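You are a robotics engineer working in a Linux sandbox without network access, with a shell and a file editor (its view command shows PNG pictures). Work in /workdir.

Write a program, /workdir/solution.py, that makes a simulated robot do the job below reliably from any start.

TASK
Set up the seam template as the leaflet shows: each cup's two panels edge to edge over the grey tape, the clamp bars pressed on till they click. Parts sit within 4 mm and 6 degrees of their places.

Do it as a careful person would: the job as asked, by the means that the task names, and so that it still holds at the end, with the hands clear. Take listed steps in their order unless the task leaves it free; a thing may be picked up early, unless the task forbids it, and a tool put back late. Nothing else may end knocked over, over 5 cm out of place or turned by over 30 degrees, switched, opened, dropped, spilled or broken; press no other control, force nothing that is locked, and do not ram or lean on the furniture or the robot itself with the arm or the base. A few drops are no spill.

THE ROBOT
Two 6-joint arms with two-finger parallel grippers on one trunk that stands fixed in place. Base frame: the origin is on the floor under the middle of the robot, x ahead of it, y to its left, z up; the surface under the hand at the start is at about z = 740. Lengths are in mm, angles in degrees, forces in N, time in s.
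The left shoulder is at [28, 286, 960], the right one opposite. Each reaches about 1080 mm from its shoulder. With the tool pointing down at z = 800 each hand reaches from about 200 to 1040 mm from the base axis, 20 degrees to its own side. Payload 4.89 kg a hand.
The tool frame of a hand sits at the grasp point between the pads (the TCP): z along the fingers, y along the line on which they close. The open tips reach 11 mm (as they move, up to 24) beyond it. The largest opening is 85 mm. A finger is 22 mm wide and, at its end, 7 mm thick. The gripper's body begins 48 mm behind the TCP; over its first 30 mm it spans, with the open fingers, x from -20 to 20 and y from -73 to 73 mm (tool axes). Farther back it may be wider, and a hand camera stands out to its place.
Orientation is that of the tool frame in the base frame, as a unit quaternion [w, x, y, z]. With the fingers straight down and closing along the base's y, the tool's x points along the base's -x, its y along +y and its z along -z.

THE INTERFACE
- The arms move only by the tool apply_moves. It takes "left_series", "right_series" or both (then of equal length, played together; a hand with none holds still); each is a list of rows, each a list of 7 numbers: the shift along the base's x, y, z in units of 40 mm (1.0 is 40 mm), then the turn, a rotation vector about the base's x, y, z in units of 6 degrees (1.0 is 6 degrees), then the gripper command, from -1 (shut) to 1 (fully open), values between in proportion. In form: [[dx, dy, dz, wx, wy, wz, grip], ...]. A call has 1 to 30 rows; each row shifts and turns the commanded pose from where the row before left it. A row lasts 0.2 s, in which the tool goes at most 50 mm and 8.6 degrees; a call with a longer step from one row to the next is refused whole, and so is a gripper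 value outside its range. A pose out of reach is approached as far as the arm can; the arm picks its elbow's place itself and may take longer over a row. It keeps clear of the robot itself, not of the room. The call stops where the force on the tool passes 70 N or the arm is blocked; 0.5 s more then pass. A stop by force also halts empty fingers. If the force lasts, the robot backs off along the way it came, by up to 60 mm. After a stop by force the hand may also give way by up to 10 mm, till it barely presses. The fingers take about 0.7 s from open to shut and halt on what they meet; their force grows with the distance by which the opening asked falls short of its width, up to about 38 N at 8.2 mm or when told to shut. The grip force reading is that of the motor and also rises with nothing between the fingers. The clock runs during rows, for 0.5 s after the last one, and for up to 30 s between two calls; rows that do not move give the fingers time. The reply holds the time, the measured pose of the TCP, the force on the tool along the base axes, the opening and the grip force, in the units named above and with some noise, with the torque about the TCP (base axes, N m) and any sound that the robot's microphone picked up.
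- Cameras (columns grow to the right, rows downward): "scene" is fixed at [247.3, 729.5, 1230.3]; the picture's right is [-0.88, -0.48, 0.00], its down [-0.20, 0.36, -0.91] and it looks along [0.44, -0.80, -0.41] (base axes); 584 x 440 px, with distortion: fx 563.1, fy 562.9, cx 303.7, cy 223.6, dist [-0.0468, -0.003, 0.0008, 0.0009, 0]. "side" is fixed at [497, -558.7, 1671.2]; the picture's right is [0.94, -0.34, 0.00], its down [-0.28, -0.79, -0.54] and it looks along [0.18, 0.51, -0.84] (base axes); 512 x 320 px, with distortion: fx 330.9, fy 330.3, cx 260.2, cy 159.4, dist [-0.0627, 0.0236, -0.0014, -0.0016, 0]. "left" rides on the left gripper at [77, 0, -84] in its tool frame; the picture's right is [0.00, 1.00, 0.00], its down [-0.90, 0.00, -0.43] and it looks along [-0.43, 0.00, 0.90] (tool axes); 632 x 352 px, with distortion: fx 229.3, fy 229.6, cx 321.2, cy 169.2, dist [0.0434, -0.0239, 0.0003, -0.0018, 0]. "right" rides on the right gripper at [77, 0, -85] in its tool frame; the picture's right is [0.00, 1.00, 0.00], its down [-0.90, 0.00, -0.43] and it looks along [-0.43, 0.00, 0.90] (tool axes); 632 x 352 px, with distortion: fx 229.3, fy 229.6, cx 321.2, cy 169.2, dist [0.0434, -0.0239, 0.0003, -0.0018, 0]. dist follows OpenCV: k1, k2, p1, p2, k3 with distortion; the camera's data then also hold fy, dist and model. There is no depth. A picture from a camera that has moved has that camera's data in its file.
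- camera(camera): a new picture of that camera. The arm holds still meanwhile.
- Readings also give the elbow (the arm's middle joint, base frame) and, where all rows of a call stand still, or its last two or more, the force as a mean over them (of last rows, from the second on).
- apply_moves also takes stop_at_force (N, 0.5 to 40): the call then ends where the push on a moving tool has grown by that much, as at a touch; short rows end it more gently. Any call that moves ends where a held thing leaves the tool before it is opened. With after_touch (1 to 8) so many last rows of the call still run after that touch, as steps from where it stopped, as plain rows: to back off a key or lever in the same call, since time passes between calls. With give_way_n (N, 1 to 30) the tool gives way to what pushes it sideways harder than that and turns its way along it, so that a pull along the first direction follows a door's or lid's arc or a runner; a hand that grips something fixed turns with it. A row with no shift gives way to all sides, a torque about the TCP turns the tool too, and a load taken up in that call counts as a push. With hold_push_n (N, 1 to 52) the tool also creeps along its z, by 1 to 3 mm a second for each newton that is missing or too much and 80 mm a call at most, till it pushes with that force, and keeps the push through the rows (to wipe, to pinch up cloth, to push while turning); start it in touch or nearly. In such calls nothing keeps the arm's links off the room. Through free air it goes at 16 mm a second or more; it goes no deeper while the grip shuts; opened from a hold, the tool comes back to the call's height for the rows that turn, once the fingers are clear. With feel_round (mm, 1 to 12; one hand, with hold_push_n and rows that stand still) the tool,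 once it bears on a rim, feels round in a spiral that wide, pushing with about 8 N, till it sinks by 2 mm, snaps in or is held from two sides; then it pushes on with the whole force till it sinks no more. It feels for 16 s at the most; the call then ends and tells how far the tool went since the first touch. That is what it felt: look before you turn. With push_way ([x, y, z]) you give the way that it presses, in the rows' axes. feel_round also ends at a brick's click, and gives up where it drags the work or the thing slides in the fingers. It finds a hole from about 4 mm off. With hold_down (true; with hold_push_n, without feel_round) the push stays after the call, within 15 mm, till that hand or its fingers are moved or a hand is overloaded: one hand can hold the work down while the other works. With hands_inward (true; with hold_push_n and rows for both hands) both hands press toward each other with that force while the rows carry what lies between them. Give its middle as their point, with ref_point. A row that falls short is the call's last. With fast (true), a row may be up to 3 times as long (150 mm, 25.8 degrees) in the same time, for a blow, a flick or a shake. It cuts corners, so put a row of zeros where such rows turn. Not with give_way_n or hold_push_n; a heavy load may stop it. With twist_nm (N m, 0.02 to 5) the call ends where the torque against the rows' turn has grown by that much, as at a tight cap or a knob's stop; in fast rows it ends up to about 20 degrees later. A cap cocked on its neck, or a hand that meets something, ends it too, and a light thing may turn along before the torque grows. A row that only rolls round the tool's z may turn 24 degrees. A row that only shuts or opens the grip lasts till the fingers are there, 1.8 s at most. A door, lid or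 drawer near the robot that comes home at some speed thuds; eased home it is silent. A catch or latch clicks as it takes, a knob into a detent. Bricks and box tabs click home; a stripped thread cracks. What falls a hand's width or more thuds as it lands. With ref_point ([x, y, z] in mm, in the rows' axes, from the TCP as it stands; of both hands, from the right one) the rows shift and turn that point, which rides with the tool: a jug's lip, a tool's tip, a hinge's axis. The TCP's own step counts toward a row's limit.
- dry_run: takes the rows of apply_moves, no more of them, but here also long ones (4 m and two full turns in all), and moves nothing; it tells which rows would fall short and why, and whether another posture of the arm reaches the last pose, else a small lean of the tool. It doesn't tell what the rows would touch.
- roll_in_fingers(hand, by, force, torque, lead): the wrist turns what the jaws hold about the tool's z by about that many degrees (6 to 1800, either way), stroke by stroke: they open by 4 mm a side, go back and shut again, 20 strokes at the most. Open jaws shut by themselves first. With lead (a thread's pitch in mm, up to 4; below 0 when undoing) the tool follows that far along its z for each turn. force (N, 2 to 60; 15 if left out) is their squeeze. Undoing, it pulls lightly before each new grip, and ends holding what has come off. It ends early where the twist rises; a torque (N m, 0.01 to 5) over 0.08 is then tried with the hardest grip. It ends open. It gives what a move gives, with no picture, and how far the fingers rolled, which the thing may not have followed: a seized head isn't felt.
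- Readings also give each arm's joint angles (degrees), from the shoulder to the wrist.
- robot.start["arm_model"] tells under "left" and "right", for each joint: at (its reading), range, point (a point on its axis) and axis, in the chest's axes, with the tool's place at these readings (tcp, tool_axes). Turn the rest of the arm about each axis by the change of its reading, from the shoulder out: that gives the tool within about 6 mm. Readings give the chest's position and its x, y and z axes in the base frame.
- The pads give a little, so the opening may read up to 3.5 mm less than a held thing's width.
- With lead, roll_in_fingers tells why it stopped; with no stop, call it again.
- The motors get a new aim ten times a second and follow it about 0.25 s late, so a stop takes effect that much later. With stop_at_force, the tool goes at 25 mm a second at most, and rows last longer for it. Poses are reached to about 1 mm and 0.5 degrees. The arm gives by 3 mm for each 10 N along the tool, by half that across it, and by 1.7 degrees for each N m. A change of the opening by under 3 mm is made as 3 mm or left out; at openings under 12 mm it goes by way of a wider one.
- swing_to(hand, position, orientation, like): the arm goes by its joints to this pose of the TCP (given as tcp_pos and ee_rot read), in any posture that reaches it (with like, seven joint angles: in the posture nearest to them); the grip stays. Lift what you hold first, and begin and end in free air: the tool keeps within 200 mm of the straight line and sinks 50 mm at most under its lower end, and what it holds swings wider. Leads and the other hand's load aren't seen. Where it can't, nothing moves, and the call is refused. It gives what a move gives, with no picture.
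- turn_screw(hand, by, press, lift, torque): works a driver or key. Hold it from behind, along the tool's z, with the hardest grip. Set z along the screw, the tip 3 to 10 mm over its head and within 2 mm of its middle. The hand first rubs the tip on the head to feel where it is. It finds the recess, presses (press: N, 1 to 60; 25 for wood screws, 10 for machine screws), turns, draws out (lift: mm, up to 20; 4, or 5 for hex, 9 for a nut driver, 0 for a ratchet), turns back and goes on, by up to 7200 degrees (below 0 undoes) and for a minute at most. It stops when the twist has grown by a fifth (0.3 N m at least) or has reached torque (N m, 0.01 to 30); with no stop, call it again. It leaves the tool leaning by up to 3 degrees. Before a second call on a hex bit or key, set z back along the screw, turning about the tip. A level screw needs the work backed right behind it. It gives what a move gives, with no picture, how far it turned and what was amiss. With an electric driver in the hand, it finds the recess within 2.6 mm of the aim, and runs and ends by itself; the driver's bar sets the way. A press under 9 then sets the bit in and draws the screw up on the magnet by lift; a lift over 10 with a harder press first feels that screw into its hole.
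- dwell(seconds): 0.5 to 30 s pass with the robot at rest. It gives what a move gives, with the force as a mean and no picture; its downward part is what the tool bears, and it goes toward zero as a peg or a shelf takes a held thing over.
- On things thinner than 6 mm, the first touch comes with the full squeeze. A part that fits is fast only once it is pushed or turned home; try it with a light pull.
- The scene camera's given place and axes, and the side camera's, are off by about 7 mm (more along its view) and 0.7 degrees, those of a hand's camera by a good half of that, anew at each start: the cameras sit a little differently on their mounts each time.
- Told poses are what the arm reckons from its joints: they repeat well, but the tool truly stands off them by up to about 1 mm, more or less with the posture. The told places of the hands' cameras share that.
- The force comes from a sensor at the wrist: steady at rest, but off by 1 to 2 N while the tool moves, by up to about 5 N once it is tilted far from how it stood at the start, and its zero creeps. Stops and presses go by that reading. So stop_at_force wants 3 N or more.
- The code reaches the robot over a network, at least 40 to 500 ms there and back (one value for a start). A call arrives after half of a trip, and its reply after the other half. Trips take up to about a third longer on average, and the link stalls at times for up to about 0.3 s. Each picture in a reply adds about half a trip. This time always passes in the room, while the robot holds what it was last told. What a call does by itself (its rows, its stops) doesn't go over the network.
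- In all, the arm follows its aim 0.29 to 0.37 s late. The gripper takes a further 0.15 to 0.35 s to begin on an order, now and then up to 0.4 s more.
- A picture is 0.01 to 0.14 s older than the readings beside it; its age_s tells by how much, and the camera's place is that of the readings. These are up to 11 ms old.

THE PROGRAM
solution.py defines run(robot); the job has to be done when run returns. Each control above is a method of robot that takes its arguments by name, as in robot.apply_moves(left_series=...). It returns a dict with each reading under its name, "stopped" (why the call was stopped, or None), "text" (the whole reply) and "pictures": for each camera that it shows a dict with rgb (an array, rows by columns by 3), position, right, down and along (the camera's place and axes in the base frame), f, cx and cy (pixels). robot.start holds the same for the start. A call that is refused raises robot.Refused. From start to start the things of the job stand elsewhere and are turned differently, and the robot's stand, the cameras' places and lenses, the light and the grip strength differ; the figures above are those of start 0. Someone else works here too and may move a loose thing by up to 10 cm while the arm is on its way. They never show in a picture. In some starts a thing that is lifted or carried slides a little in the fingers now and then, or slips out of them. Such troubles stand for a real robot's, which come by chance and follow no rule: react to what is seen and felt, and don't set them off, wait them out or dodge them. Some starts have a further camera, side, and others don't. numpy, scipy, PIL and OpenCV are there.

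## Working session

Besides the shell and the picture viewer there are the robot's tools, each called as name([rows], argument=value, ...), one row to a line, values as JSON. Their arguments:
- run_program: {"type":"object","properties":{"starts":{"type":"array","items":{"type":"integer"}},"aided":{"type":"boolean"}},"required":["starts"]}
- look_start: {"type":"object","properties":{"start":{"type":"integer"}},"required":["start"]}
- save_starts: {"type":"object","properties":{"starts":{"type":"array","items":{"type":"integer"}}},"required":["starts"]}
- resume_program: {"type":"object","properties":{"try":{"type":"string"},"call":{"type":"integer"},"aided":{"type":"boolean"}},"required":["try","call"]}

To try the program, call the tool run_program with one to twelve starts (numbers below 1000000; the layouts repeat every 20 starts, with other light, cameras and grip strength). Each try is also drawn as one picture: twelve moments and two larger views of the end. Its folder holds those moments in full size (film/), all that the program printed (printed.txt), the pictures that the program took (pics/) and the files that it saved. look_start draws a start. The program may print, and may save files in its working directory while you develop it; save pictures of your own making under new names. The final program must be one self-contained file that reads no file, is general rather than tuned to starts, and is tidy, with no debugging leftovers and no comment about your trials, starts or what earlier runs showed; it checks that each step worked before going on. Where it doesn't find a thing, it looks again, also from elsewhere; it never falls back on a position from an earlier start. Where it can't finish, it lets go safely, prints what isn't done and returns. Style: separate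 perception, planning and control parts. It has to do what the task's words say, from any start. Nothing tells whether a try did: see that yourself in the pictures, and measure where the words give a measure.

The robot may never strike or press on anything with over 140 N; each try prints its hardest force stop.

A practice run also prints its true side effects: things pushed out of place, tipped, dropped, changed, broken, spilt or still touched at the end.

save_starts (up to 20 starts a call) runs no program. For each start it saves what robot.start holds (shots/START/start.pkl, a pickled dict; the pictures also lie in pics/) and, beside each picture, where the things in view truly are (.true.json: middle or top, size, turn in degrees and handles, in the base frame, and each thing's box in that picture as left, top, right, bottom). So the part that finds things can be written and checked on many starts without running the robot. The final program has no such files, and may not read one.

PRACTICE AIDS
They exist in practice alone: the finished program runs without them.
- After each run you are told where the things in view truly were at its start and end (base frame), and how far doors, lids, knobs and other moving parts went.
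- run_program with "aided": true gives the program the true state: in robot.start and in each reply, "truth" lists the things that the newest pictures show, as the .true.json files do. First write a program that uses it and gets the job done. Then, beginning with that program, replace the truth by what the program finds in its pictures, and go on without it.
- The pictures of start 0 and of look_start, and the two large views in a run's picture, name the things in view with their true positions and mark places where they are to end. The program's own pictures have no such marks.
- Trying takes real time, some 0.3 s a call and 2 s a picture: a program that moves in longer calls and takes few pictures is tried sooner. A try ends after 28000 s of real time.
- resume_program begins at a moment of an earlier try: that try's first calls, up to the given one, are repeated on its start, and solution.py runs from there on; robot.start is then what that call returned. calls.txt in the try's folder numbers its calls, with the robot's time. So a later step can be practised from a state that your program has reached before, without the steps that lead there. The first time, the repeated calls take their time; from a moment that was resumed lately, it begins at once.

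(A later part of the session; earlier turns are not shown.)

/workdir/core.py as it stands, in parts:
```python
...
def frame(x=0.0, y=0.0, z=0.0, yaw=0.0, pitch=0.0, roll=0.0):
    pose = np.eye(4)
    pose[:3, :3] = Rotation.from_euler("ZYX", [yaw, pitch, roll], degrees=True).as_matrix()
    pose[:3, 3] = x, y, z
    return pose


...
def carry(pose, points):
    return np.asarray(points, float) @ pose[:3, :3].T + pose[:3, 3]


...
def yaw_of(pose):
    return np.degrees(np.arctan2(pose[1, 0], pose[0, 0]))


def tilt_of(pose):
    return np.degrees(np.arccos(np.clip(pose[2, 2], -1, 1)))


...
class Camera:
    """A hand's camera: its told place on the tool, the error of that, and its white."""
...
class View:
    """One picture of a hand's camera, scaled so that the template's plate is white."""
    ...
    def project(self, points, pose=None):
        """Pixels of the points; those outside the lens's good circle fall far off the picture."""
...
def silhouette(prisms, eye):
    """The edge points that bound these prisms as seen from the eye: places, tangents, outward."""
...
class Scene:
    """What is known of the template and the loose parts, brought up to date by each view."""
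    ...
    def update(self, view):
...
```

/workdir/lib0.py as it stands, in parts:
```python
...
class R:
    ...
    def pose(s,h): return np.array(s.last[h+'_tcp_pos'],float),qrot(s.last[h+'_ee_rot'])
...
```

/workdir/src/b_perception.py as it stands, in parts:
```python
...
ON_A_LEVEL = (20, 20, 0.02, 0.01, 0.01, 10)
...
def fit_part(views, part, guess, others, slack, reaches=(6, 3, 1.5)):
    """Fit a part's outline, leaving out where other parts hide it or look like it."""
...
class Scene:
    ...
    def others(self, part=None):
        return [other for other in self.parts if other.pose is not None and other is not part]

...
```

```bash
cd /workdir; head -150 runs/009_start0/trace.txt | cut -c1-220
```

```text
> calibrate left
  #1 3s r n6 g- [519.4, -420.3, 960.0] F [-0.8, -0.1, 0.8] gap 85.1  
  #2 5s l n6 g- [615.6, 101.7, 952.4] F [0.0, 0.2, 0.0] gap 85.1  
  #3 picture left
  #4 8s l n8 g- [766.6, 202.4, 912.6] F [-0.3, -0.3, 0.1] gap 85.1  
  #5 picture left
  #6 13s l n14 g- [784.9, 51.6, 841.7] F [-0.2, 0.4, -0.4] gap 85.1  
  #7 picture left
  #8 19s l n24 g- [785.0, 51.8, 841.9] F [-0.2, 0.2, -0.2] gap 85.1  
  #9 picture left
  #10 23s l n14 g- [784.9, 52.0, 832.1] F [-0.1, 0.0, -0.4] gap 85.1  
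  #11 picture left
  #12 25s l n4 g- [787.9, 54.1, 799.0] F [0.0, 0.0, -0.1] gap 0.0  
  #13 29s l n22 g3.5 [787.6, 54.3, 779.8] F [-0.1, 0.2, 0.8] gap 0.0  stopped in row 17 (left hand): the force on the tool changed by as much as was asked; the commanded pose now l
  #14 31s l n5 g- [786.7, 55.2, 798.5] F [-0.3, 0.5, -0.1] gap 0.0  
    mount [-1.5 -3.3  3.8] [ 0.07  0.49 -0.27] [785.7 -45.1 755.8 | 0.1 t0.0] err 0.33 [(np.float64(1.0), 648), (np.float64(0.99), 550), (np.float64(1.0), 444), (np.float64(0.99), 578), (np.float64(0.99), 595)] [159. 177
    update 17.2s template [785.3 -45.2 755.8 | 0.1 t0.0]
      * 0 black wide panel None -> [794.8 197.3 755.8 | 0.3 t0.0] err [-0.4 -0.2  0.3] yaw 0.3 tilt 0
      * 4 pink wide panel None -> [639.7 246.9 755.8 | -0.1 t0.0] err [-0.3 -0.6  0.3] yaw -0.1 tilt 0
      * 5 pink slim panel None -> [779.1 -265.2 772.2 | -1.9 t3.6] err [-16.5  29.5  17.9] yaw -1.9 tilt 0
      * 6 clamp bar None -> [666.9 -157.5 739.8 | 90.2 t0.0] err [ 4.9 -7.5 -7.7] yaw 0.2 tilt 0
      * 7 clamp bar None -> [620.6 59.5 747.8 | 90.2 t0.0] err [ 0.6 -0.5  0.3] yaw 0.2 tilt 0
      * 8 clamp bar None -> [578.9 -151.5 747.8 | 90.2 t0.0] err [ 0.9 -1.5  0.3] yaw 0.2 tilt 0
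      * 9 clamp bar None -> [662.8 59.6 747.8 | 89.9 t0.0] err [ 0.8 -0.4  0.3] yaw -0.1 tilt 0
      * 10 clamp bar None -> [541.2 101.6 739.8 | 86.0 t0.0] err [ 0.2 -0.4  0.3] yaw 0.0 tilt 0
    update 2.5s template [785.9 -45.1 755.8 | 0.1 t0.0]
      * 2 beige wide panel None -> [794.8 297.2 755.8 | 0.0 t0.0] err [-0.2 -0.3  0.3] yaw 0.0 tilt 0
    update 0.7s template [785.6 -45.2 755.8 | 0.1 t0.0]
    update 0.7s template [785.5 -45.1 755.8 | 0.1 t0.0]
    update 0.4s template [785.9 -45.1 755.8 | 0.1 t0.0]
> calibrate right
  #15 56s l n10 g- [786.8, 55.3, 878.5] F [-0.1, 0.2, -0.4] gap 0.0  
  #16 60s l n14 g- [519.0, 420.4, 960.0] F [-0.3, 0.0, -0.3] gap 85.1  
  #17 62s r n9 g- [616.1, -194.9, 946.0] F [-0.2, -1.0, 0.3] gap 85.1  
  #18 picture right
  #19 66s r n8 g- [767.2, -296.1, 905.3] F [-0.8, -0.5, -0.2] gap 85.1  
  #20 picture right
  #21 70s r n13 g- [785.8, -144.3, 836.0] F [-0.5, -1.3, 0.6] gap 85.1  
  #22 picture right
  #23 76s r n23 g- [785.5, -144.5, 836.4] F [-0.7, -0.6, 0.9] gap 85.1  
  #24 picture right
  #25 80s r n13 g- [786.6, -145.4, 825.4] F [-0.1, -0.8, 1.0] gap 85.1  
  #26 picture right
  #27 82s r n4 g- [787.1, -144.8, 793.4] F [-0.5, -0.7, 0.6] gap 0.0  
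  #28 86s r n21 g3.5 [787.6, -144.9, 779.8] F [-0.7, -0.6, 1.8] gap 0.0  stopped in row 12 (right hand): the force on the tool changed by as much as was asked; the commanded pose now 
  #29 88s r n5 g- [787.0, -144.2, 793.6] F [-0.4, -0.4, 0.5] gap 0.0  
    mount [ 0.3 -4.4 -0.6] [-0.67  0.17 -0.28] [784.4 -43.8 755.8 | 0.1 t0.0] err 0.33 [(np.float64(1.0), 654), (np.float64(1.0), 544), (np.float64(0.99), 560), (np.float64(1.0), 430), (np.float64(0.99), 586)] [176. 212.
    update 6.5s template [784.0 -44.0 755.8 | 0.0 t0.0]
      * 3 beige slim panel None -> [639.1 -342.9 755.8 | -0.2 t0.0] err [-1.   1.6  0.3] yaw -0.2 tilt 0
      * 5 pink slim panel [779.1 -265.2 772.2 | -1.9 t3.6] -> None 
      * 6 clamp bar [666.9 -157.5 739.8 | 90.2 t0.0] -> [665.6 -150.2 739.8 | 90.1 t0.0] err [ 3.6 -0.2 -7.7] yaw 0.1 tilt 0
      * 7 clamp bar [620.6 59.5 747.8 | 90.2 t0.0] -> [619.5 62.3 747.8 | 90.1 t0.0] err [-0.5  2.3  0.3] yaw 0.1 tilt 0
      * 8 clamp bar [578.9 -151.5 747.8 | 90.2 t0.0] -> [577.5 -149.0 747.8 | 90.2 t0.0] err [-0.5  1.   0.3] yaw 0.2 tilt 0
      * 9 clamp bar [662.8 59.6 747.8 | 89.9 t0.0] -> [661.7 62.4 747.8 | 89.9 t0.0] err [-0.3  2.4  0.3] yaw -0.1 tilt 0
      * 10 clamp bar [541.2 101.6 739.8 | 86.0 t0.0] -> [540.0 104.7 739.8 | 86.1 t0.0] err [-1.   2.7  0.3] yaw 0.1 tilt 0
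      * 11 clamp bar None -> [609.7 -285.5 747.8 | 161.6 t0.0] err [-0.3  0.5  0.3] yaw -0.4 tilt 0
    update 3.3s template [784.2 -43.8 755.8 | 0.1 t0.0]
      * 1 black slim panel None -> [794.6 -393.5 755.8 | 0.1 t0.0] err [-0.4  1.   0.3] yaw 0.1 tilt 0
      * 5 pink slim panel None -> [794.0 -293.4 755.8 | -0.0 t0.0] err [-1.   1.1  0.3] yaw -0.0 tilt 0
      * 6 clamp bar [665.6 -150.2 739.8 | 90.1 t0.0] -> [660.4 -146.1 739.8 | 90.1 t0.0] err [-1.6  3.9 -7.7] yaw 0.1 tilt 0
    update 0.2s template [784.6 -43.8 755.8 | 0.1 t0.0]
      * 6 clamp bar [660.4 -146.1 739.8 | 90.1 t0.0] -> [656.3 -140.8 739.8 | 90.5 t0.0] err [-5.7  9.2 -7.7] yaw 0.5 tilt 0
    update 1.0s template [784.4 -43.9 755.8 | 0.1 t0.0]
    update 0.2s template [784.5 -43.7 755.8 | 0.1 t0.0]
> fetch black wide panel [0.0 128.0 0.0 | 0.0 t0.0]
  #30 102s r n10 g- [786.1, -144.1, 874.0] F [-0.3, -1.0, 0.6] gap 0.0  
  #31 105s r n12 g- [519.7, -420.3, 960.3] F [-0.7, -0.3, 1.0] gap 85.1  
  #32 108s l n11 g- [772.8, 224.4, 820.2] F [-0.4, 0.1, -0.1] gap 71.3  
  #33 picture left
    update 0.1s template [785.6 -45.2 755.8 | -0.0 t0.0]
    locate black wide panel 1 [795.5 197.5 755.8 | 0.2 t0.0] on T [9.8 242.7 -0.0 | 0.2 t0.0] sup 1.00/111 err [ 0.4 -0.   0.3] yaw 0.2 tilt 0
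  #34 111s l n4 g- [772.9, 224.8, 811.5] F [-0.3, 0.2, 0.0] gap 71.3  
  #35 113s l n8 g6.0 [773.7, 225.0, 779.4] F [-0.1, -0.2, -0.2] gap 71.3  
  #36 115s l n5 g3.5 [773.0, 224.7, 776.9] F [0.0, 0.0, -0.4] gap 71.3  
  #37 117s l n3 g- [773.0, 224.7, 777.0] F [0.1, 0.0, -0.2] gap 54.4  
  #38 120s l n7 g6.0 [773.1, 224.6, 802.1] F [0.0, 0.4, -0.7] gap 54.4  
  #39 122s l n8 g- [763.8, 110.3, 803.3] F [-0.3, 0.4, -0.7] gap 54.4  
  #40 picture left
    held black wide panel ('change [ 1.9 -0.5 -0.7] [-0.4 -0.4  0.5]', 'err [ 1.5  0.1 -1.3] yaw 0.1 tilt 1')
    update 0.1s template [785.6 -45.2 755.8 | 0.1 t0.0]
  #41 124s l n4 g- [762.2, 110.3, 804.0] F [-0.1, 0.3, -0.6] gap 54.4  
> set_down
  #42 127s l n6 g6.0 [761.5, 111.1, 781.9] F [-0.2, 0.2, 0.0] gap 54.4  
  #43 128s l n2 g- [762.2, 110.0, 781.6] F [-0.3, 0.1, -0.2] gap 54.4  
  #44 129s l n2 g- [761.8, 111.0, 782.7] F [0.0, -0.1, -0.2] gap 54.4  
  #45 132s l n9 g3.5 [761.7, 111.1, 776.9] F [-0.1, 0.1, 0.2] gap 54.4  stopped in row 9 (left hand): the force on the tool changed by as much as was asked; the commanded pose now li
  #46 134s l n3 g- [761.7, 111.1, 776.9] F [0.0, 0.0, -0.2] gap 59.6  
> inspect black left
  #47 136s l n6 g- [761.9, 111.2, 800.4] F [-0.2, 0.0, -0.3] gap 59.6  
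  #48 138s l n4 g- [785.1, 84.5, 821.1] F [-0.1, 0.0, -0.4] gap 85.1  
  #49 picture left
    update 0.6s template [785.6 -45.1 755.8 | 0.1 t0.0]
      * 0 black wide panel [785.4 82.8 755.8 | 0.1 t0.0] -> [783.8 85.2 750.4 | -0.3 t17.4] err [-0.7 -0.2  2.8] yaw -0.3 tilt 0
    locate black wide panel 1 [783.4 85.7 749.5 | -0.3 t23.6] on T [-1.8 130.9 -6.3 | -0.4 t23.6] sup 0.86/111 err [-1.4 -1.   4.6] yaw -0.3 tilt 0
> fetch black wide panel [0.0 128.0 0.0 | 0.0 t0.0]
Trying again: there is no way to take the black wide panel to its place.
> recover
  #50 140s l n3 g- [785.0, 84.6, 821.2] F [-0.2, -0.1, -0.5] gap 85.1  
  #51 142s l n4 g- [784.9, 84.3, 866.0] F [-0.1, 0.0, -0.5] gap 85.1  
  #52 picture left
    update 0.2s template [785.5 -45.2 755.8 | 0.1 t0.0]
> fetch black wide panel [0.0 128.0 0.0 | 0.0 t0.0]
Trying again: there is no way to take the black wide panel to its place.
> recover
> fetch black wide panel [0.0 128.0 0.0 | 0.0 t0.0]
Trying again: there is no way to take the black wide panel to its place.
> recover
> fetch black wide panel [0.0 128.0 0.0 | 0.0 t0.0]
Trying again: there is no way to take the black wide panel to its place.
> recover
> fetch black wide panel [0.0 128.0 0.0 | 0.0 t0.0]
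Trying again: there is no way to take the black wide panel to its place.
> recover
> fetch black wide panel [0.0 128.0 0.0 | 0.0 t0.0]
Trying again: there is no way to take the black wide panel to its place.
> recover
> fetch black wide panel [0.0 128.0 0.0 | 0.0 t0.0]
Trying again: there is no way to take the black wide panel to its place.
> recover
> fetch beige wide panel [0.0 -2.0 0.0 | 0.0 t0.0]
  #53 146s l n9 g- [773.3, 324.7, 820.5] F [0.3, 0.0, -0.2] gap 71.3  
  #54 picture left
    update 0.1s template [785.2 -44.8 755.8 | -0.1 t0.0]
    locate beige wide panel 1 [794.7 297.7 755.8 | 0.1 t0.0] on T [9.0 342.5 0.0 | 0.2 t0.0] sup 1.00/109 err [-0.4  0.2  0.3] yaw 0.1 tilt 0
  #55 148s l n4 g- [773.0, 325.4, 811.4] F [-0.4, 0.1, 0.3] gap 71.3  
  #56 151s l n8 g6.0 [771.6, 324.1, 779.3] F [-0.1, -0.2, -0.1] gap 71.3  
  #57 152s l n2 g- [772.9, 324.7, 780.6] F [-0.2, -0.3, -0.2] gap 71.3  
  #58 154s l n6 g3.5 [772.3, 324.8, 775.6] F [-0.2, 0.1, -0.1] gap 71.3  
  #59 156s l n3 g- [772.3, 324.8, 775.7] F [-0.3, 0.0, 0.1] gap 54.4  
  #60 158s l n7 g6.0 [772.4, 324.6, 802.7] F [-0.1, -0.1, -0.9] gap 54.4  
  #61 163s l n17 g- [763.0, -19.0, 802.5] F [-0.5, 0.5, -0.2] gap 54.4  
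  #62 picture left
    held beige wide panel ('change [-0.5  0.1 -0.1] [ 0.1 -0.9  0.8]', 'err [-1.9  0.4  0.4] yaw 0.6 tilt 1')
    update 0.6s template [785.4 -45.2 755.8 | 0.2 t0.0]
      * 0 black wide panel [783.6 86.1 749.5 | -0.5 t23.6] -> [782.3 85.0 755.6 | -1.1 t1.2] err [-1.2  1.5 -0.1] yaw -1.1 tilt 0
  #63 166s l n4 g- [763.8, -20.0, 802.5] F [-0.2, 0.3, -0.3] gap 54.4  
> set_down
  #64 168s l n6 g6.0 [765.1, -19.6, 780.5] F [0.0, 0.0, 0.1] gap 54.4  
  #65 170s l n9 g3.5 [765.0, -19.5, 776.5] F [0.4, -0.2, 0.8] gap 54.4  stopped in row 9 (left hand): the force on the tool changed by as much as was asked; the commanded pose now li
  #66 172s l n3 g- [765.0, -19.5, 776.5] F [-0.1, 0.0, 0.0] gap 59.6  
> inspect beige left
  #67 174s l n6 g- [765.0, -19.3, 800.8] F [0.0, -0.2, -0.7] gap 59.6  
  #68 176s l n4 g- [785.3, -45.4, 820.6] F [0.0, 0.3, -0.2] gap 85.1  
  #69 picture left
    update 0.2s template [785.4 -45.2 755.8 | 0.1 t0.0]
    locate beige wide panel 1 [786.7 -46.9 756.2 | -0.3 t2.3] on T [1.3 -1.6 0.4 | -0.4 t2.3] sup 0.99/109 err [-0.1 -0.5  1.7] yaw -0.3 tilt 0
> fetch beige slim panel [0.0 -14.0 0.0 | 0.0 t0.0]
  #70 180s l n10 g- [785.2, -45.5, 901.0] F [-0.1, 0.2, -0.5] gap 85.1  
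  #71 184s l n15 g- [520.3, 420.7, 959.5] F [-0.2, -0.4, -0.5] gap 85.1  
  #72 186s r n8 g- [651.2, -363.1, 823.4] F [-1.2, -1.6, 0.5] gap 57.2  
```

```bash
cd /workdir; sed -n 150,700p runs/009_start0/trace.txt | grep -v '^  #.* n[0-9]* g' | cut -c1-200; cat > off.py <<'E'
import importlib,json,pickle,glob,sys
from core import *
import core
np.set_printoptions(precision=2,suppress=True,linewidth=200)
def load(run):
    d=glob.glob(f'runs/{run:03d}_*')[0]; out={}
    for e in pickle.load(open(d+'/log.pkl','rb')):
        e['base']=f"{d}/pics/{e['n']:03d}_{e['side']}"; out[e['n']]=e
    return out
def view(e,cam=None):
    p=json.load(open(e['base']+'.json')); p['rgb']=cv2.imread(e['base']+'.png')[:,:,::-1].copy()
    c=Camera.__new__(Camera); vars(c).update(cam or e['cam']); return View(p,c,e['gap'])
def scene(e):
    s=Scene(); s.template=e['template']
    for p,(P,h,c) in zip(s.parts,e['parts']): p.pose,p.held,p.clamped=P,h,c
    return s
def ff(P): return 'None' if P is None else '[%.1f %.1f %.1f | %.1f t%.1f]'%(*P[:3,3],yaw_of(P),tilt_of(P))
def crop(v,part,pose,fit=None,Z=4,pad=10):
    im=cv2.resize((np.clip(v.rgb,0,1.2)**.7*220).astype(np.uint8)[:,:,::-1],None,fx=Z,fy=Z,interpolation=cv2.INTER_CUBIC)
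    pts=silhouette(part.shape.prisms,carry(inv(pose),v.pose[:3,3]))[0]; px=v.project(carry(pose,pts))
    for q in px: cv2.circle(im,tuple(np.int32((q+.5)*Z)),1,(0,255,0),-1)
    if fit is not None:
        for q in fit.edges[0].pixels: cv2.circle(im,tuple(np.int32((q+.5)*Z)),2,(0,0,255),-1)
    a=np.maximum(np.int32((px.min(0)-pad)*Z),0); b=np.int32((px.max(0)+pad)*Z)
    return im[a[1]:b[1],a[0]:b[0]]
def save(ims,name='tmp/a.png',nc=99):
    rows=[]
    for k in range(0,len(ims),nc):
        r=ims[k:k+nc]; H=max(i.shape[0] for i in r); rows.append(np.hstack([np.pad(i,((0,H-i.shape[0]),(0,4),(0,0))) for i in r]))
    W=max(r.shape[1] for r in rows); cv2.imwrite(name,np.vstack([np.pad(r,((0,4),(0,W-r.shape[1]),(0,0))) for r in rows]))
def tposes(e,shape):
    out=[]
    for t in e['truth']:
        if t['name'].split()[0]==shape.name.split()[0]:
            o=shape.prisms[0].outline; c=(o.min(0)+o.max(0))/2
            out.append(frame(*t['centre'][:2],t['foot_top_z'][0],t['yaw']+90)@frame(-c[0],-c[1]))
    return out
E
```

```text
  #73 picture right
    update 0.7s template [783.7 -43.6 755.8 | 0.1 t0.0]
      * 0 black wide panel [782.3 84.9 755.6 | -1.1 t1.2] -> [780.7 86.6 755.6 | -1.1 t1.2] err [-2.8  3.1 -0.1] yaw -1.1 tilt 0
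      * 2 beige wide panel [786.7 -46.9 756.2 | -0.3 t2.3] -> [785.0 -45.2 756.2 | -0.3 t2.3] err [-1.8  1.2  1.7] yaw -0.3 tilt 0
    locate beige slim panel 1 [638.9 -343.2 755.8 | 0.0 t0.0] on T [-145.3 -299.4 -0.0 | -0.1 t0.0] sup 1.00/103 err [-1.1  1.3  0.3] yaw 0.0 tilt 0
  #80 picture right
    held beige slim panel ('change [-0.2  1.2 -0.1] [ 0.3 -1.   0.3]', 'err [-1.2  1.  -1.3] yaw -0.6 tilt 3')
    update 0.5s template [784.9 -43.9 755.8 | 0.0 t0.0]
      * 2 beige wide panel [785.0 -45.2 756.2 | -0.3 t2.3] -> [780.3 -48.2 764.9 | 0.4 t4.6] err [-6.9 -1.6  7.3] yaw 0.4 tilt 0
> set_down
> inspect beige right
  #90 picture right
    update 0.2s template [784.9 -43.9 755.8 | 0.1 t0.0]
      * 2 beige wide panel [780.3 -48.2 764.9 | 0.4 t4.6] -> [778.9 -45.8 764.7 | -0.3 t4.6] err [-8.   0.8  7.2] yaw -0.3 tilt 0
    locate beige wide panel 1 [778.2 -45.9 767.4 | -0.4 t5.5] on T [-6.7 -2.0 11.6 | -0.5 t5.5] sup 0.98/109 err [-8.6  0.7  9.7] yaw -0.4 tilt 0
    locate beige slim panel 1 [785.6 -58.0 755.8 | 0.4 t0.0] on T [0.7 -14.1 -0.0 | 0.3 t0.0] sup 1.00/103 err [-0.3  0.5  0.3] yaw 0.4 tilt 0
> fetch beige wide panel [0.0 -2.0 0.0 | 0.0 t0.0]
  #92 picture right
    update 1.6s template [784.8 -44.0 755.8 | 0.0 t0.0]
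      * 0 black wide panel [781.9 86.3 755.6 | -1.1 t1.2] -> [784.7 87.3 752.7 | -0.8 t1.0] err [ 1.   3.8 -2.9] yaw -0.8 tilt 0
      * 2 beige wide panel [778.2 -45.9 767.4 | -0.4 t5.5] -> [783.0 -44.2 761.6 | -1.3 t3.7] err [-3.2  2.2  6.5] yaw -1.3 tilt 0
    locate beige wide panel 1 [783.0 -44.2 761.6 | -1.3 t3.7] on T [-1.8 -0.2 5.8 | -1.3 t3.7] sup 0.98/109 err [-3.2  2.3  6.6] yaw -1.3 tilt 0
  #94 picture right
    locate beige wide panel 2 [786.2 -45.8 755.8 | -0.2 t0.0] on T [1.4 -1.8 -0.0 | -0.2 t0.0] sup 0.81/200 err [-0.7  0.7  0.3] yaw -0.2 tilt 0
  #97 picture right
    update 0.2s template [784.8 -44.2 755.8 | 0.0 t0.0]
    locate beige wide panel 1 [784.0 -45.0 759.5 | -0.9 t2.8] on T [-0.8 -0.9 3.7 | -0.9 t2.8] sup 0.99/109 err [-2.5  1.4  4.6] yaw -0.9 tilt 0
  #99 picture right
    locate beige wide panel 2 [786.4 -45.8 755.8 | -0.3 t0.0] on T [1.6 -1.6 0.0 | -0.4 t0.0] sup 0.77/198 err [-0.5  0.7  0.3] yaw -0.3 tilt 0
  #110 picture right
    held beige wide panel ('change [0.1 2.1 0.8] [ 0.4 -0.3  1.2]', 'err [-2.3  1.7  0. ] yaw -0.0 tilt 1')
    update 0.1s template [784.8 -43.8 755.8 | 0.0 t0.0]
> set_down
> inspect beige right
  #117 picture right
    update 0.1s template [784.8 -44.1 755.8 | 0.0 t0.0]
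    locate beige wide panel 1 [785.7 -46.0 757.4 | -0.6 t3.5] on T [0.9 -2.0 1.6 | -0.6 t3.5] sup 0.94/109 err [-0.9  1.3  3.3] yaw -0.6 tilt 0
    locate beige slim panel 1 [785.8 -58.1 755.8 | 0.6 t0.0] on T [1.0 -14.0 -0.0 | 0.6 t0.0] sup 1.00/103 err [0.  0.4 0.3] yaw 0.6 tilt 0
> fetch beige wide panel [0.0 -2.0 0.0 | 0.0 t0.0]
  #119 picture right
    update 0.2s template [784.7 -43.9 755.8 | 0.1 t0.0]
    locate beige wide panel 1 [784.1 -45.5 759.6 | -0.9 t3.6] on T [-0.6 -1.6 3.8 | -1.0 t3.6] sup 0.97/109 err [-2.3  1.9  5.2] yaw -0.9 tilt 0
  #121 picture right
    locate beige wide panel 2 [786.4 -46.2 755.8 | -0.4 t0.0] on T [1.7 -2.3 -0.0 | -0.5 t0.0] sup 0.80/198 err [-0.4  1.3  0.3] yaw -0.4 tilt 0
  #129 picture right
    held beige wide panel ('change [-0.5  2.6  1.9] [0.5 0.3 1. ]', 'err [-2.9  1.7  0.8] yaw 0.0 tilt 3')
    update 0.1s template [784.7 -43.8 755.8 | 0.0 t0.0]
Trying again: something is in the way of the beige wide panel.
> recover
  #137 picture right
    update 1.2s template [784.7 -43.9 755.8 | 0.0 t0.0]
> push_seam_shut beige 0.0
> inspect beige right
  #148 picture right
    update 0.1s template [784.7 -43.8 755.8 | 0.1 t0.0]
      * 2 beige wide panel [784.7 -43.0 755.8 | 0.0 t0.0] -> [788.7 -42.0 755.8 | 0.3 t0.0] err [-0.5  1.5  0.3] yaw 0.3 tilt 0
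    locate beige wide panel 1 [788.7 -42.0 755.8 | 0.3 t0.0] on T [4.0 1.7 -0.0 | 0.3 t0.0] sup 1.00/63 err [-0.5  1.5  0.3] yaw 0.3 tilt 0
    locate beige slim panel 1 [786.4 -41.8 755.8 | 0.6 t0.0] on T [1.7 2.0 -0.0 | 0.5 t0.0] sup 0.91/55 err [-0.4  0.7  0.3] yaw 0.6 tilt 0
> fetch beige wide panel [0.0 -2.0 0.0 | 0.0 t0.0]
Trying again: there is no way to take the beige wide panel to its place.
> recover
  #151 picture right
    update 0.2s template [784.8 -44.0 755.8 | 0.1 t0.0]
> fetch beige wide panel [0.0 -2.0 0.0 | 0.0 t0.0]
Trying again: there is no way to take the beige wide panel to its place.
> recover
> fetch beige wide panel [0.0 -2.0 0.0 | 0.0 t0.0]
Trying again: there is no way to take the beige wide panel to its place.
> recover
> fetch pink wide panel [0.0 -132.0 0.0 | 0.0 t0.0]
  #155 picture left
    update 0.1s template [785.6 -44.6 755.8 | 0.2 t0.0]
      * 9 clamp bar [661.7 62.4 747.8 | 89.9 t0.0] -> [663.0 59.2 747.8 | 89.9 t0.0] err [ 1.  -0.8  0.3] yaw -0.1 tilt 0
    locate pink wide panel 1 [639.4 247.7 755.8 | 0.2 t0.0] on T [-145.0 292.9 0.0 | -0.0 t0.0] sup 1.00/109 err [-0.6  0.2  0.3] yaw 0.2 tilt 0
  #162 picture left
    held pink wide panel ('change [-1.   0.1  1.1] [ 0.1 -1.4  0.7]', 'err [-1.4  0.6 -0.3] yaw 0.0 tilt 0')
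    update 0.2s template [785.1 -44.8 755.8 | 0.1 t0.0]
> set_down
> inspect pink left
  #169 picture left
    update 0.1s template [785.1 -44.8 755.8 | 0.2 t0.0]
    locate pink wide panel 1 [785.7 -176.5 757.9 | -0.4 t2.2] on T [0.2 -131.7 2.1 | -0.5 t2.2] sup 0.99/109 err [-1.1 -0.1  3. ] yaw -0.4 tilt 0
> fetch pink slim panel [0.0 -144.0 0.0 | 0.0 t0.0]
  #173 picture right
    update 1.1s template [784.4 -43.5 755.8 | 0.1 t0.0]
      * 1 black slim panel [794.6 -393.5 755.8 | 0.1 t0.0] -> [795.5 -394.4 754.1 | 0.1 t1.2] err [ 0.6  0.  -1.8] yaw 0.1 tilt 0
      * 4 pink wide panel [785.7 -176.5 757.9 | -0.4 t2.2] -> [785.8 -183.6 764.2 | 4.9 t5.8] err [-3.4 -7.2  7.7] yaw 4.9 tilt 0
    locate pink slim panel 1 [794.3 -293.1 755.8 | 0.0 t0.0] on T [9.5 -249.6 0.0 | -0.0 t0.0] sup 1.00/103 err [-0.7  1.4  0.3] yaw 0.0 tilt 0
Trying again: there is no way to take the pink slim panel to its place.
> recover
  #176 picture right
    update 0.2s template [784.3 -43.9 755.8 | 0.1 t0.0]
> fetch pink wide panel [0.0 -132.0 0.0 | 0.0 t0.0]
  #178 picture right
    update 0.7s template [784.5 -43.6 755.8 | 0.1 t0.0]
      * 4 pink wide panel [785.8 -184.0 764.2 | 4.9 t5.8] -> [784.2 -175.0 760.1 | -0.6 t3.6] err [-2.3  1.4  5.5] yaw -0.6 tilt 0
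      * 6 clamp bar [656.3 -140.8 739.8 | 90.5 t0.0] -> [659.7 -143.9 739.8 | 90.2 t0.0] err [-2.3  6.1 -7.7] yaw 0.2 tilt 0
    locate pink wide panel 1 [784.2 -175.0 760.2 | -0.6 t3.6] on T [-0.5 -131.4 4.4 | -0.7 t3.6] sup 0.99/109 err [-2.4  1.4  5.6] yaw -0.6 tilt 0
  #180 picture right
    locate pink wide panel 2 [786.1 -175.6 755.8 | -0.2 t0.0] on T [1.5 -132.0 -0.0 | -0.3 t0.0] sup 0.76/200 err [-0.8  0.9  0.3] yaw -0.2 tilt 0
  #183 picture right
    update 0.3s template [784.5 -43.9 755.8 | 0.1 t0.0]
    locate pink wide panel 1 [783.4 -174.9 760.2 | -0.9 t3.3] on T [-1.2 -131.0 4.4 | -0.9 t3.3] sup 0.99/109 err [-3.   1.5  5.4] yaw -0.9 tilt 0
  #185 picture right
    locate pink wide panel 2 [786.1 -175.9 755.8 | -0.2 t0.0] on T [1.5 -132.0 0.0 | -0.3 t0.0] sup 0.75/198 err [-0.8  0.6  0.3] yaw -0.2 tilt 0
  #196 picture right
    held pink wide panel ('change [-0.4  1.5 -0.1] [ 0.4 -0.8 -0.3]', 'err [-2.4  1.1 -0.2] yaw -0.2 tilt 1')
    update 0.2s template [784.3 -43.8 755.8 | 0.1 t0.0]
> set_down
> inspect pink right
  #206 picture right
    update 0.2s template [784.4 -43.7 755.8 | 0.0 t0.0]
    locate pink wide panel 1 [785.5 -175.2 757.2 | -0.0 t2.3] on T [1.0 -131.5 1.4 | -0.1 t2.3] sup 1.00/109 err [-1.4  1.2  2.4] yaw -0.0 tilt 0
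> fetch pink slim panel [0.0 -144.0 0.0 | 0.0 t0.0]
  #208 picture right
    update 0.5s template [784.2 -43.7 755.8 | 0.1 t0.0]
      * 4 pink wide panel [785.5 -175.2 757.2 | -0.0 t2.3] -> [785.6 -183.4 764.2 | 4.9 t5.6] err [-3.6 -6.9  7.6] yaw 4.9 tilt 0
    locate pink slim panel 1 [794.0 -293.3 755.8 | 0.0 t0.0] on T [9.5 -249.6 0.0 | -0.0 t0.0] sup 1.00/103 err [-1.   1.2  0.3] yaw 0.0 tilt 0
Trying again: there is no way to take the pink slim panel to its place.
> recover
  #211 picture right
    update 0.2s template [784.3 -43.6 755.8 | 0.1 t0.0]
> fetch pink wide panel [0.0 -132.0 0.0 | 0.0 t0.0]
  #213 picture right
    update 0.6s template [784.4 -43.8 755.8 | 0.1 t0.0]
      * 4 pink wide panel [785.8 -183.3 764.2 | 4.9 t5.6] -> [784.2 -175.0 759.8 | -0.4 t3.4] err [-2.4  1.4  5.1] yaw -0.4 tilt 0
    locate pink wide panel 1 [784.2 -175.0 759.8 | -0.4 t3.4] on T [-0.3 -131.2 4.0 | -0.4 t3.4] sup 1.00/109 err [-2.5  1.4  5.1] yaw -0.4 tilt 0
  #215 picture right
    locate pink wide panel 2 [786.1 -175.6 755.8 | 0.1 t0.0] on T [1.6 -131.8 0.0 | 0.0 t0.0] sup 0.75/200 err [-0.9  0.9  0.3] yaw 0.1 tilt 0
  #218 picture right
    update 0.3s template [784.4 -43.8 755.8 | 0.1 t0.0]
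    locate pink wide panel 1 [783.6 -174.7 759.3 | -0.5 t2.9] on T [-1.0 -130.9 3.5 | -0.6 t2.9] sup 0.99/109 err [-3.   1.7  4.6] yaw -0.5 tilt 0
  #220 picture right
    locate pink wide panel 2 [785.9 -175.4 755.8 | 0.0 t0.0] on T [1.3 -131.6 0.0 | -0.1 t0.0] sup 0.75/198 err [-1.1  1.1  0.3] yaw 0.0 tilt 0
  #223 picture right
    update 0.2s template [784.4 -43.7 755.8 | 0.1 t0.0]
    locate pink wide panel 1 [783.6 -174.5 759.4 | -0.6 t3.0] on T [-1.1 -130.8 3.6 | -0.7 t3.0] sup 0.99/109 err [-3.   1.9  4.6] yaw -0.6 tilt 0
  #225 picture right
    locate pink wide panel 2 [786.0 -175.3 755.8 | 0.0 t0.0] on T [1.3 -131.7 0.0 | -0.1 t0.0] sup 0.75/198 err [-1.   1.2  0.3] yaw 0.0 tilt 0
  #228 picture right
    update 0.2s template [784.4 -43.5 755.8 | 0.1 t0.0]
    locate pink wide panel 1 [783.6 -174.3 759.6 | -0.6 t3.0] on T [-1.0 -130.8 3.8 | -0.7 t3.0] sup 0.99/109 err [-2.9  2.1  4.7] yaw -0.6 tilt 0
  #230 picture right
    locate pink wide panel 2 [786.1 -175.2 755.8 | 0.0 t0.0] on T [1.5 -131.7 0.0 | -0.0 t0.0] sup 0.74/198 err [-0.9  1.3  0.3] yaw 0.0 tilt 0
Trying again: the pink wide panel can't be made out.
> recover
  #234 picture right
    update 0.4s template [784.4 -43.9 755.8 | 0.1 t0.0]
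      * 0 black wide panel [784.3 87.8 752.7 | -0.8 t1.0] -> [783.2 89.7 752.7 | -1.4 t1.0] err [-0.2  6.2 -3. ] yaw -1.4 tilt 0
> fetch pink slim panel [0.0 -144.0 0.0 | 0.0 t0.0]
  #236 picture right
    update 0.2s template [784.4 -43.8 755.8 | 0.1 t0.0]
    locate pink slim panel 1 [794.3 -293.3 755.8 | 0.0 t0.0] on T [9.5 -249.5 0.0 | -0.0 t0.0] sup 1.00/103 err [-0.7  1.2  0.3] yaw 0.0 tilt 0
  #243 picture right
    held pink slim panel ('change [-0.9  1.1 -0. ] [ 0.2 -1.3  0.8]', 'err [-0.9  1.5 -1.1] yaw -0.2 tilt 2')
    update 0.5s template [784.5 -43.6 755.8 | 0.1 t0.0]
> set_down
> inspect pink right
  #251 picture right
    update 0.2s template [784.6 -43.6 755.8 | 0.1 t0.0]
    locate pink wide panel 1 [785.8 -175.2 757.0 | -0.1 t2.5] on T [1.0 -131.5 1.2 | -0.1 t2.5] sup 0.99/109 err [-1.1  1.2  2.4] yaw -0.1 tilt 0
    locate pink slim panel 1 [785.0 -187.9 755.8 | 0.6 t0.0] on T [0.2 -144.2 -0.0 | 0.5 t0.0] sup 0.99/103 err [-0.8  0.6  0.3] yaw 0.6 tilt 0
> push_seam_shut pink 0.0
> inspect pink right
  #262 picture right
    update 0.2s template [784.6 -43.6 755.8 | 0.1 t0.0]
    locate pink wide panel 1 [786.5 -173.2 755.8 | -0.1 t0.0] on T [1.7 -129.6 -0.0 | -0.2 t0.0] sup 1.00/63 err [-0.4  1.3  0.3] yaw -0.1 tilt 0
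    locate pink slim panel 1 [786.3 -172.9 755.8 | -0.1 t0.0] on T [1.5 -129.3 -0.0 | -0.2 t0.0] sup 0.93/56 err [-0.8  0.6  0.3] yaw -0.1 tilt 0
> clamp pink [0.0 -108.0 5.0 | 0.0 t0.0]
> fetch clamp bar [0.0 -108.0 5.0 | 0.0 t0.0]
  #264 picture right
    update 0.5s template [783.7 -43.4 755.8 | 0.1 t0.0]
      * 6 clamp bar [659.7 -143.9 739.8 | 90.2 t0.0] -> [661.9 -148.0 747.8 | 90.0 t0.0] err [-0.1  2.   0.3] yaw 0.0 tilt 0
    locate clamp bar 1 [609.6 -284.9 747.8 | 161.6 t0.0] on T [-174.4 -241.2 -8.0 | 161.6 t0.0] sup 0.81/144 err [-0.4  1.1  0.3] yaw -0.4 tilt 0
  #271 picture right
    held clamp bar ('change [-0.7 -1.2  0.4] [-0.  -0.3 -0.1]', 'err [-0.5  1.   0.4] yaw -0.1 tilt 0')
    update 0.2s template [784.5 -43.5 755.8 | 0.1 t0.0]
  #274 picture right
    held clamp bar ('change [0.  0.  0.1] [0.  0.  0.1]', 'err [-0.9  1.5 -0.4] yaw -0.0 tilt 0')
    update 0.5s template [784.5 -43.4 755.8 | 0.1 t0.0]
> clamp pink [0.0 -152.0 5.0 | 0.0 t0.0]
> fetch clamp bar [0.0 -152.0 5.0 | 0.0 t0.0]
  #281 picture right
    update 0.2s template [783.9 -42.6 755.8 | 0.2 t0.0]
    locate clamp bar 1 [577.5 -148.6 747.8 | 90.0 t0.0] on T [-206.8 -105.3 -8.0 | 89.8 t0.0] sup 1.00/144 err [-0.5  1.4  0.3] yaw -0.0 tilt 0
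  #283 picture right
    update 0.2s template [784.7 -43.8 755.8 | -0.1 t0.0]
    locate clamp bar 1 [577.7 -148.9 747.8 | 89.9 t0.0] on T [-206.7 -105.5 -8.0 | 90.0 t0.0] sup 0.82/144 err [-0.3  1.1  0.3] yaw -0.1 tilt 0
  #290 picture right
    held clamp bar ('change [-1.   1.2  0. ] [-0.  -0.5 -0. ]', 'err [-1.1  1.1 -0.5] yaw -0.1 tilt 0')
    update 0.2s template [784.4 -43.5 755.8 | 0.1 t0.0]
  #293 picture right
    held clamp bar ('change [-0.  -0.   0.4] [ 0.   0.2 -0. ]', 'err [-0.7  1.5 -0.2] yaw 0.4 tilt 1')
    update 0.2s template [784.6 -43.3 755.8 | 0.1 t0.0]
  #300 picture right
    held clamp bar ('change [-0.   0.   0.1] [-0.   0.1 -0. ]', 'err [-0.7  1.5  0.5] yaw 0.4 tilt 1')
    update 0.1s template [784.6 -43.3 755.8 | 0.1 t0.0]
> inspect black
  #311 picture left
    update 0.6s template [785.9 -45.4 755.8 | 0.1 t0.0]
      * 0 black wide panel [783.3 90.3 752.7 | -1.3 t1.0] -> [784.1 85.0 750.5 | -0.1 t17.9] err [-0.5 -0.6  3.2] yaw -0.1 tilt 0
      * 2 beige wide panel [788.6 -41.6 755.8 | 0.4 t0.0] -> [789.9 -43.7 755.8 | 0.4 t0.0] err [ 0.7 -0.2  0.3] yaw 0.4 tilt 0
      * 3 beige slim panel [786.3 -41.3 755.8 | 0.6 t0.0] -> [787.7 -43.4 755.8 | 0.7 t0.0] err [ 0.9 -0.9  0.3] yaw 0.7 tilt 0
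      * 4 pink wide panel [786.6 -172.9 755.8 | -0.1 t0.0] -> [788.0 -175.1 755.8 | -0.0 t0.0] err [ 1.  -0.6  0.3] yaw -0.0 tilt 0
      * 5 pink slim panel [786.3 -172.6 755.8 | -0.1 t0.0] -> [787.7 -174.7 755.8 | -0.1 t0.0] err [ 0.7 -1.2  0.3] yaw -0.1 tilt 0
      * 8 clamp bar [784.9 -195.3 760.8 | 0.1 t0.0] -> [786.3 -197.4 760.8 | 0.1 t0.0] err [ 1.3 -0.4 -0.7] yaw 0.1 tilt 0
      * 11 clamp bar [784.8 -151.3 760.8 | -179.9 t0.0] -> [786.2 -153.4 760.8 | -179.9 t0.0] err [ 1.2 -0.4 -0.7] yaw 0.1 tilt 0
    locate black wide panel 1 [783.6 85.3 750.0 | -0.1 t22.7] on T [-2.0 130.8 -5.8 | -0.3 t22.7] sup 0.87/111 err [-1.1 -1.2  4.7] yaw -0.1 tilt 0
> inspect beige
  #315 picture right
    update 0.5s template [784.8 -43.7 755.8 | 0.1 t0.0]
      * 0 black wide panel [783.6 85.3 750.0 | -0.1 t22.7] -> [782.8 87.5 754.0 | -1.2 t1.2] err [-0.7  4.  -1.7] yaw -1.2 tilt 0
      * 2 beige wide panel [789.9 -43.7 755.8 | 0.4 t0.0] -> [788.8 -42.0 755.8 | 0.3 t0.0] err [-0.3  1.5  0.3] yaw 0.3 tilt 0
      * 3 beige slim panel [787.7 -43.4 755.8 | 0.7 t0.0] -> [786.6 -41.7 755.8 | 0.6 t0.0] err [-0.2  0.8  0.3] yaw 0.6 tilt 0
      * 4 pink wide panel [788.0 -175.1 755.8 | -0.0 t0.0] -> [786.7 -173.3 755.8 | -0.1 t0.0] err [-0.2  1.2  0.3] yaw -0.1 tilt 0
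      * 5 pink slim panel [787.7 -174.7 755.8 | -0.1 t0.0] -> [786.5 -173.0 755.8 | -0.1 t0.0] err [-0.5  0.5  0.3] yaw -0.1 tilt 0
      * 8 clamp bar [786.3 -197.4 760.8 | 0.1 t0.0] -> [785.0 -195.7 760.8 | 0.1 t0.0] err [ 0.   1.3 -0.7] yaw 0.1 tilt 0
      * 11 clamp bar [786.2 -153.4 760.8 | -179.9 t0.0] -> [785.0 -151.7 760.8 | -179.9 t0.0] err [-0.   1.3 -0.7] yaw 0.1 tilt 0
    locate beige wide panel 1 [788.8 -42.2 755.8 | 0.4 t0.0] on T [4.0 1.5 -0.0 | 0.3 t0.0] sup 1.00/61 err [-0.3  1.3  0.3] yaw 0.4 tilt 0
    locate beige slim panel 1 [786.5 -41.9 755.8 | 0.4 t0.0] on T [1.6 1.8 -0.0 | 0.3 t0.0] sup 0.93/56 err [-0.4  0.6  0.3] yaw 0.4 tilt 0
> inspect pink
  #317 picture right
    update 0.1s template [784.8 -43.6 755.8 | 0.0 t0.0]
    locate pink wide panel 1 [786.6 -173.4 755.8 | -0.1 t0.0] on T [1.7 -129.8 -0.0 | -0.1 t0.0] sup 0.91/44 err [-0.4  1.1  0.3] yaw -0.1 tilt 0
    locate pink slim panel 1 [785.0 -175.6 755.8 | -6.3 t0.0] on T [0.2 -131.9 -0.0 | -6.3 t0.0] sup 0.18/60 err [-4.2 -1.9  0.3] yaw -6.3 tilt 0
Not done: laying the black panels, laying the beige panels, a bar on the black cup, a bar on the black cup, a bar on the beige cup, a bar on the beige cup.
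FINAL [('black', [-1.9, 1.2, -1.3], [10.5, -480.8, 0.1]), ('beige', [4.0, 1.5, 0.3], [1.6, 1.8, 0.3]), ('pink', [1.7, 0.2, -0.1], [1.5, 0.7, -0.2])]
```

```bash
cd /workdir; cat > t5.py <<'E'
from off import *
L=load(9); ims=[]
for n,i in((49,0),(69,2),(92,2),(262,4),(262,5),(33,0),(40,0),(80,3)):
    e=L[n]; v=view(e); s=scene(e); p=s.parts[i]
    g=p.pose if p.held else frame(*p.pose[:2,3],755.8,yaw_of(p.pose))
    f=fit_part([v],p,g,s.others(p),ON_A_LEVEL); print(n,ff(f.pose),f.support)
    ims.append(crop(v,p,f.pose,f,Z=4))
save(ims,nc=4)
E
python t5.py
```

```text
Traceback (most recent call last):
  File "/workdir/t5.py", line 4, in <module>
    e=L[n]; v=view(e); s=scene(e); p=s.parts[i]
              ~~~~^^^
  File "/workdir/off.py", line 11, in view
    p=json.load(open(e['base']+'.json')); p['rgb']=cv2.imread(e['base']+'.png')[:,:,::-1].copy()
                ~~~~^^^^^^^^^^^^^^^^^^^
FileNotFoundError: [Errno 2] No such file or directory: 'runs/009_start0/pics/049_left.json'
```

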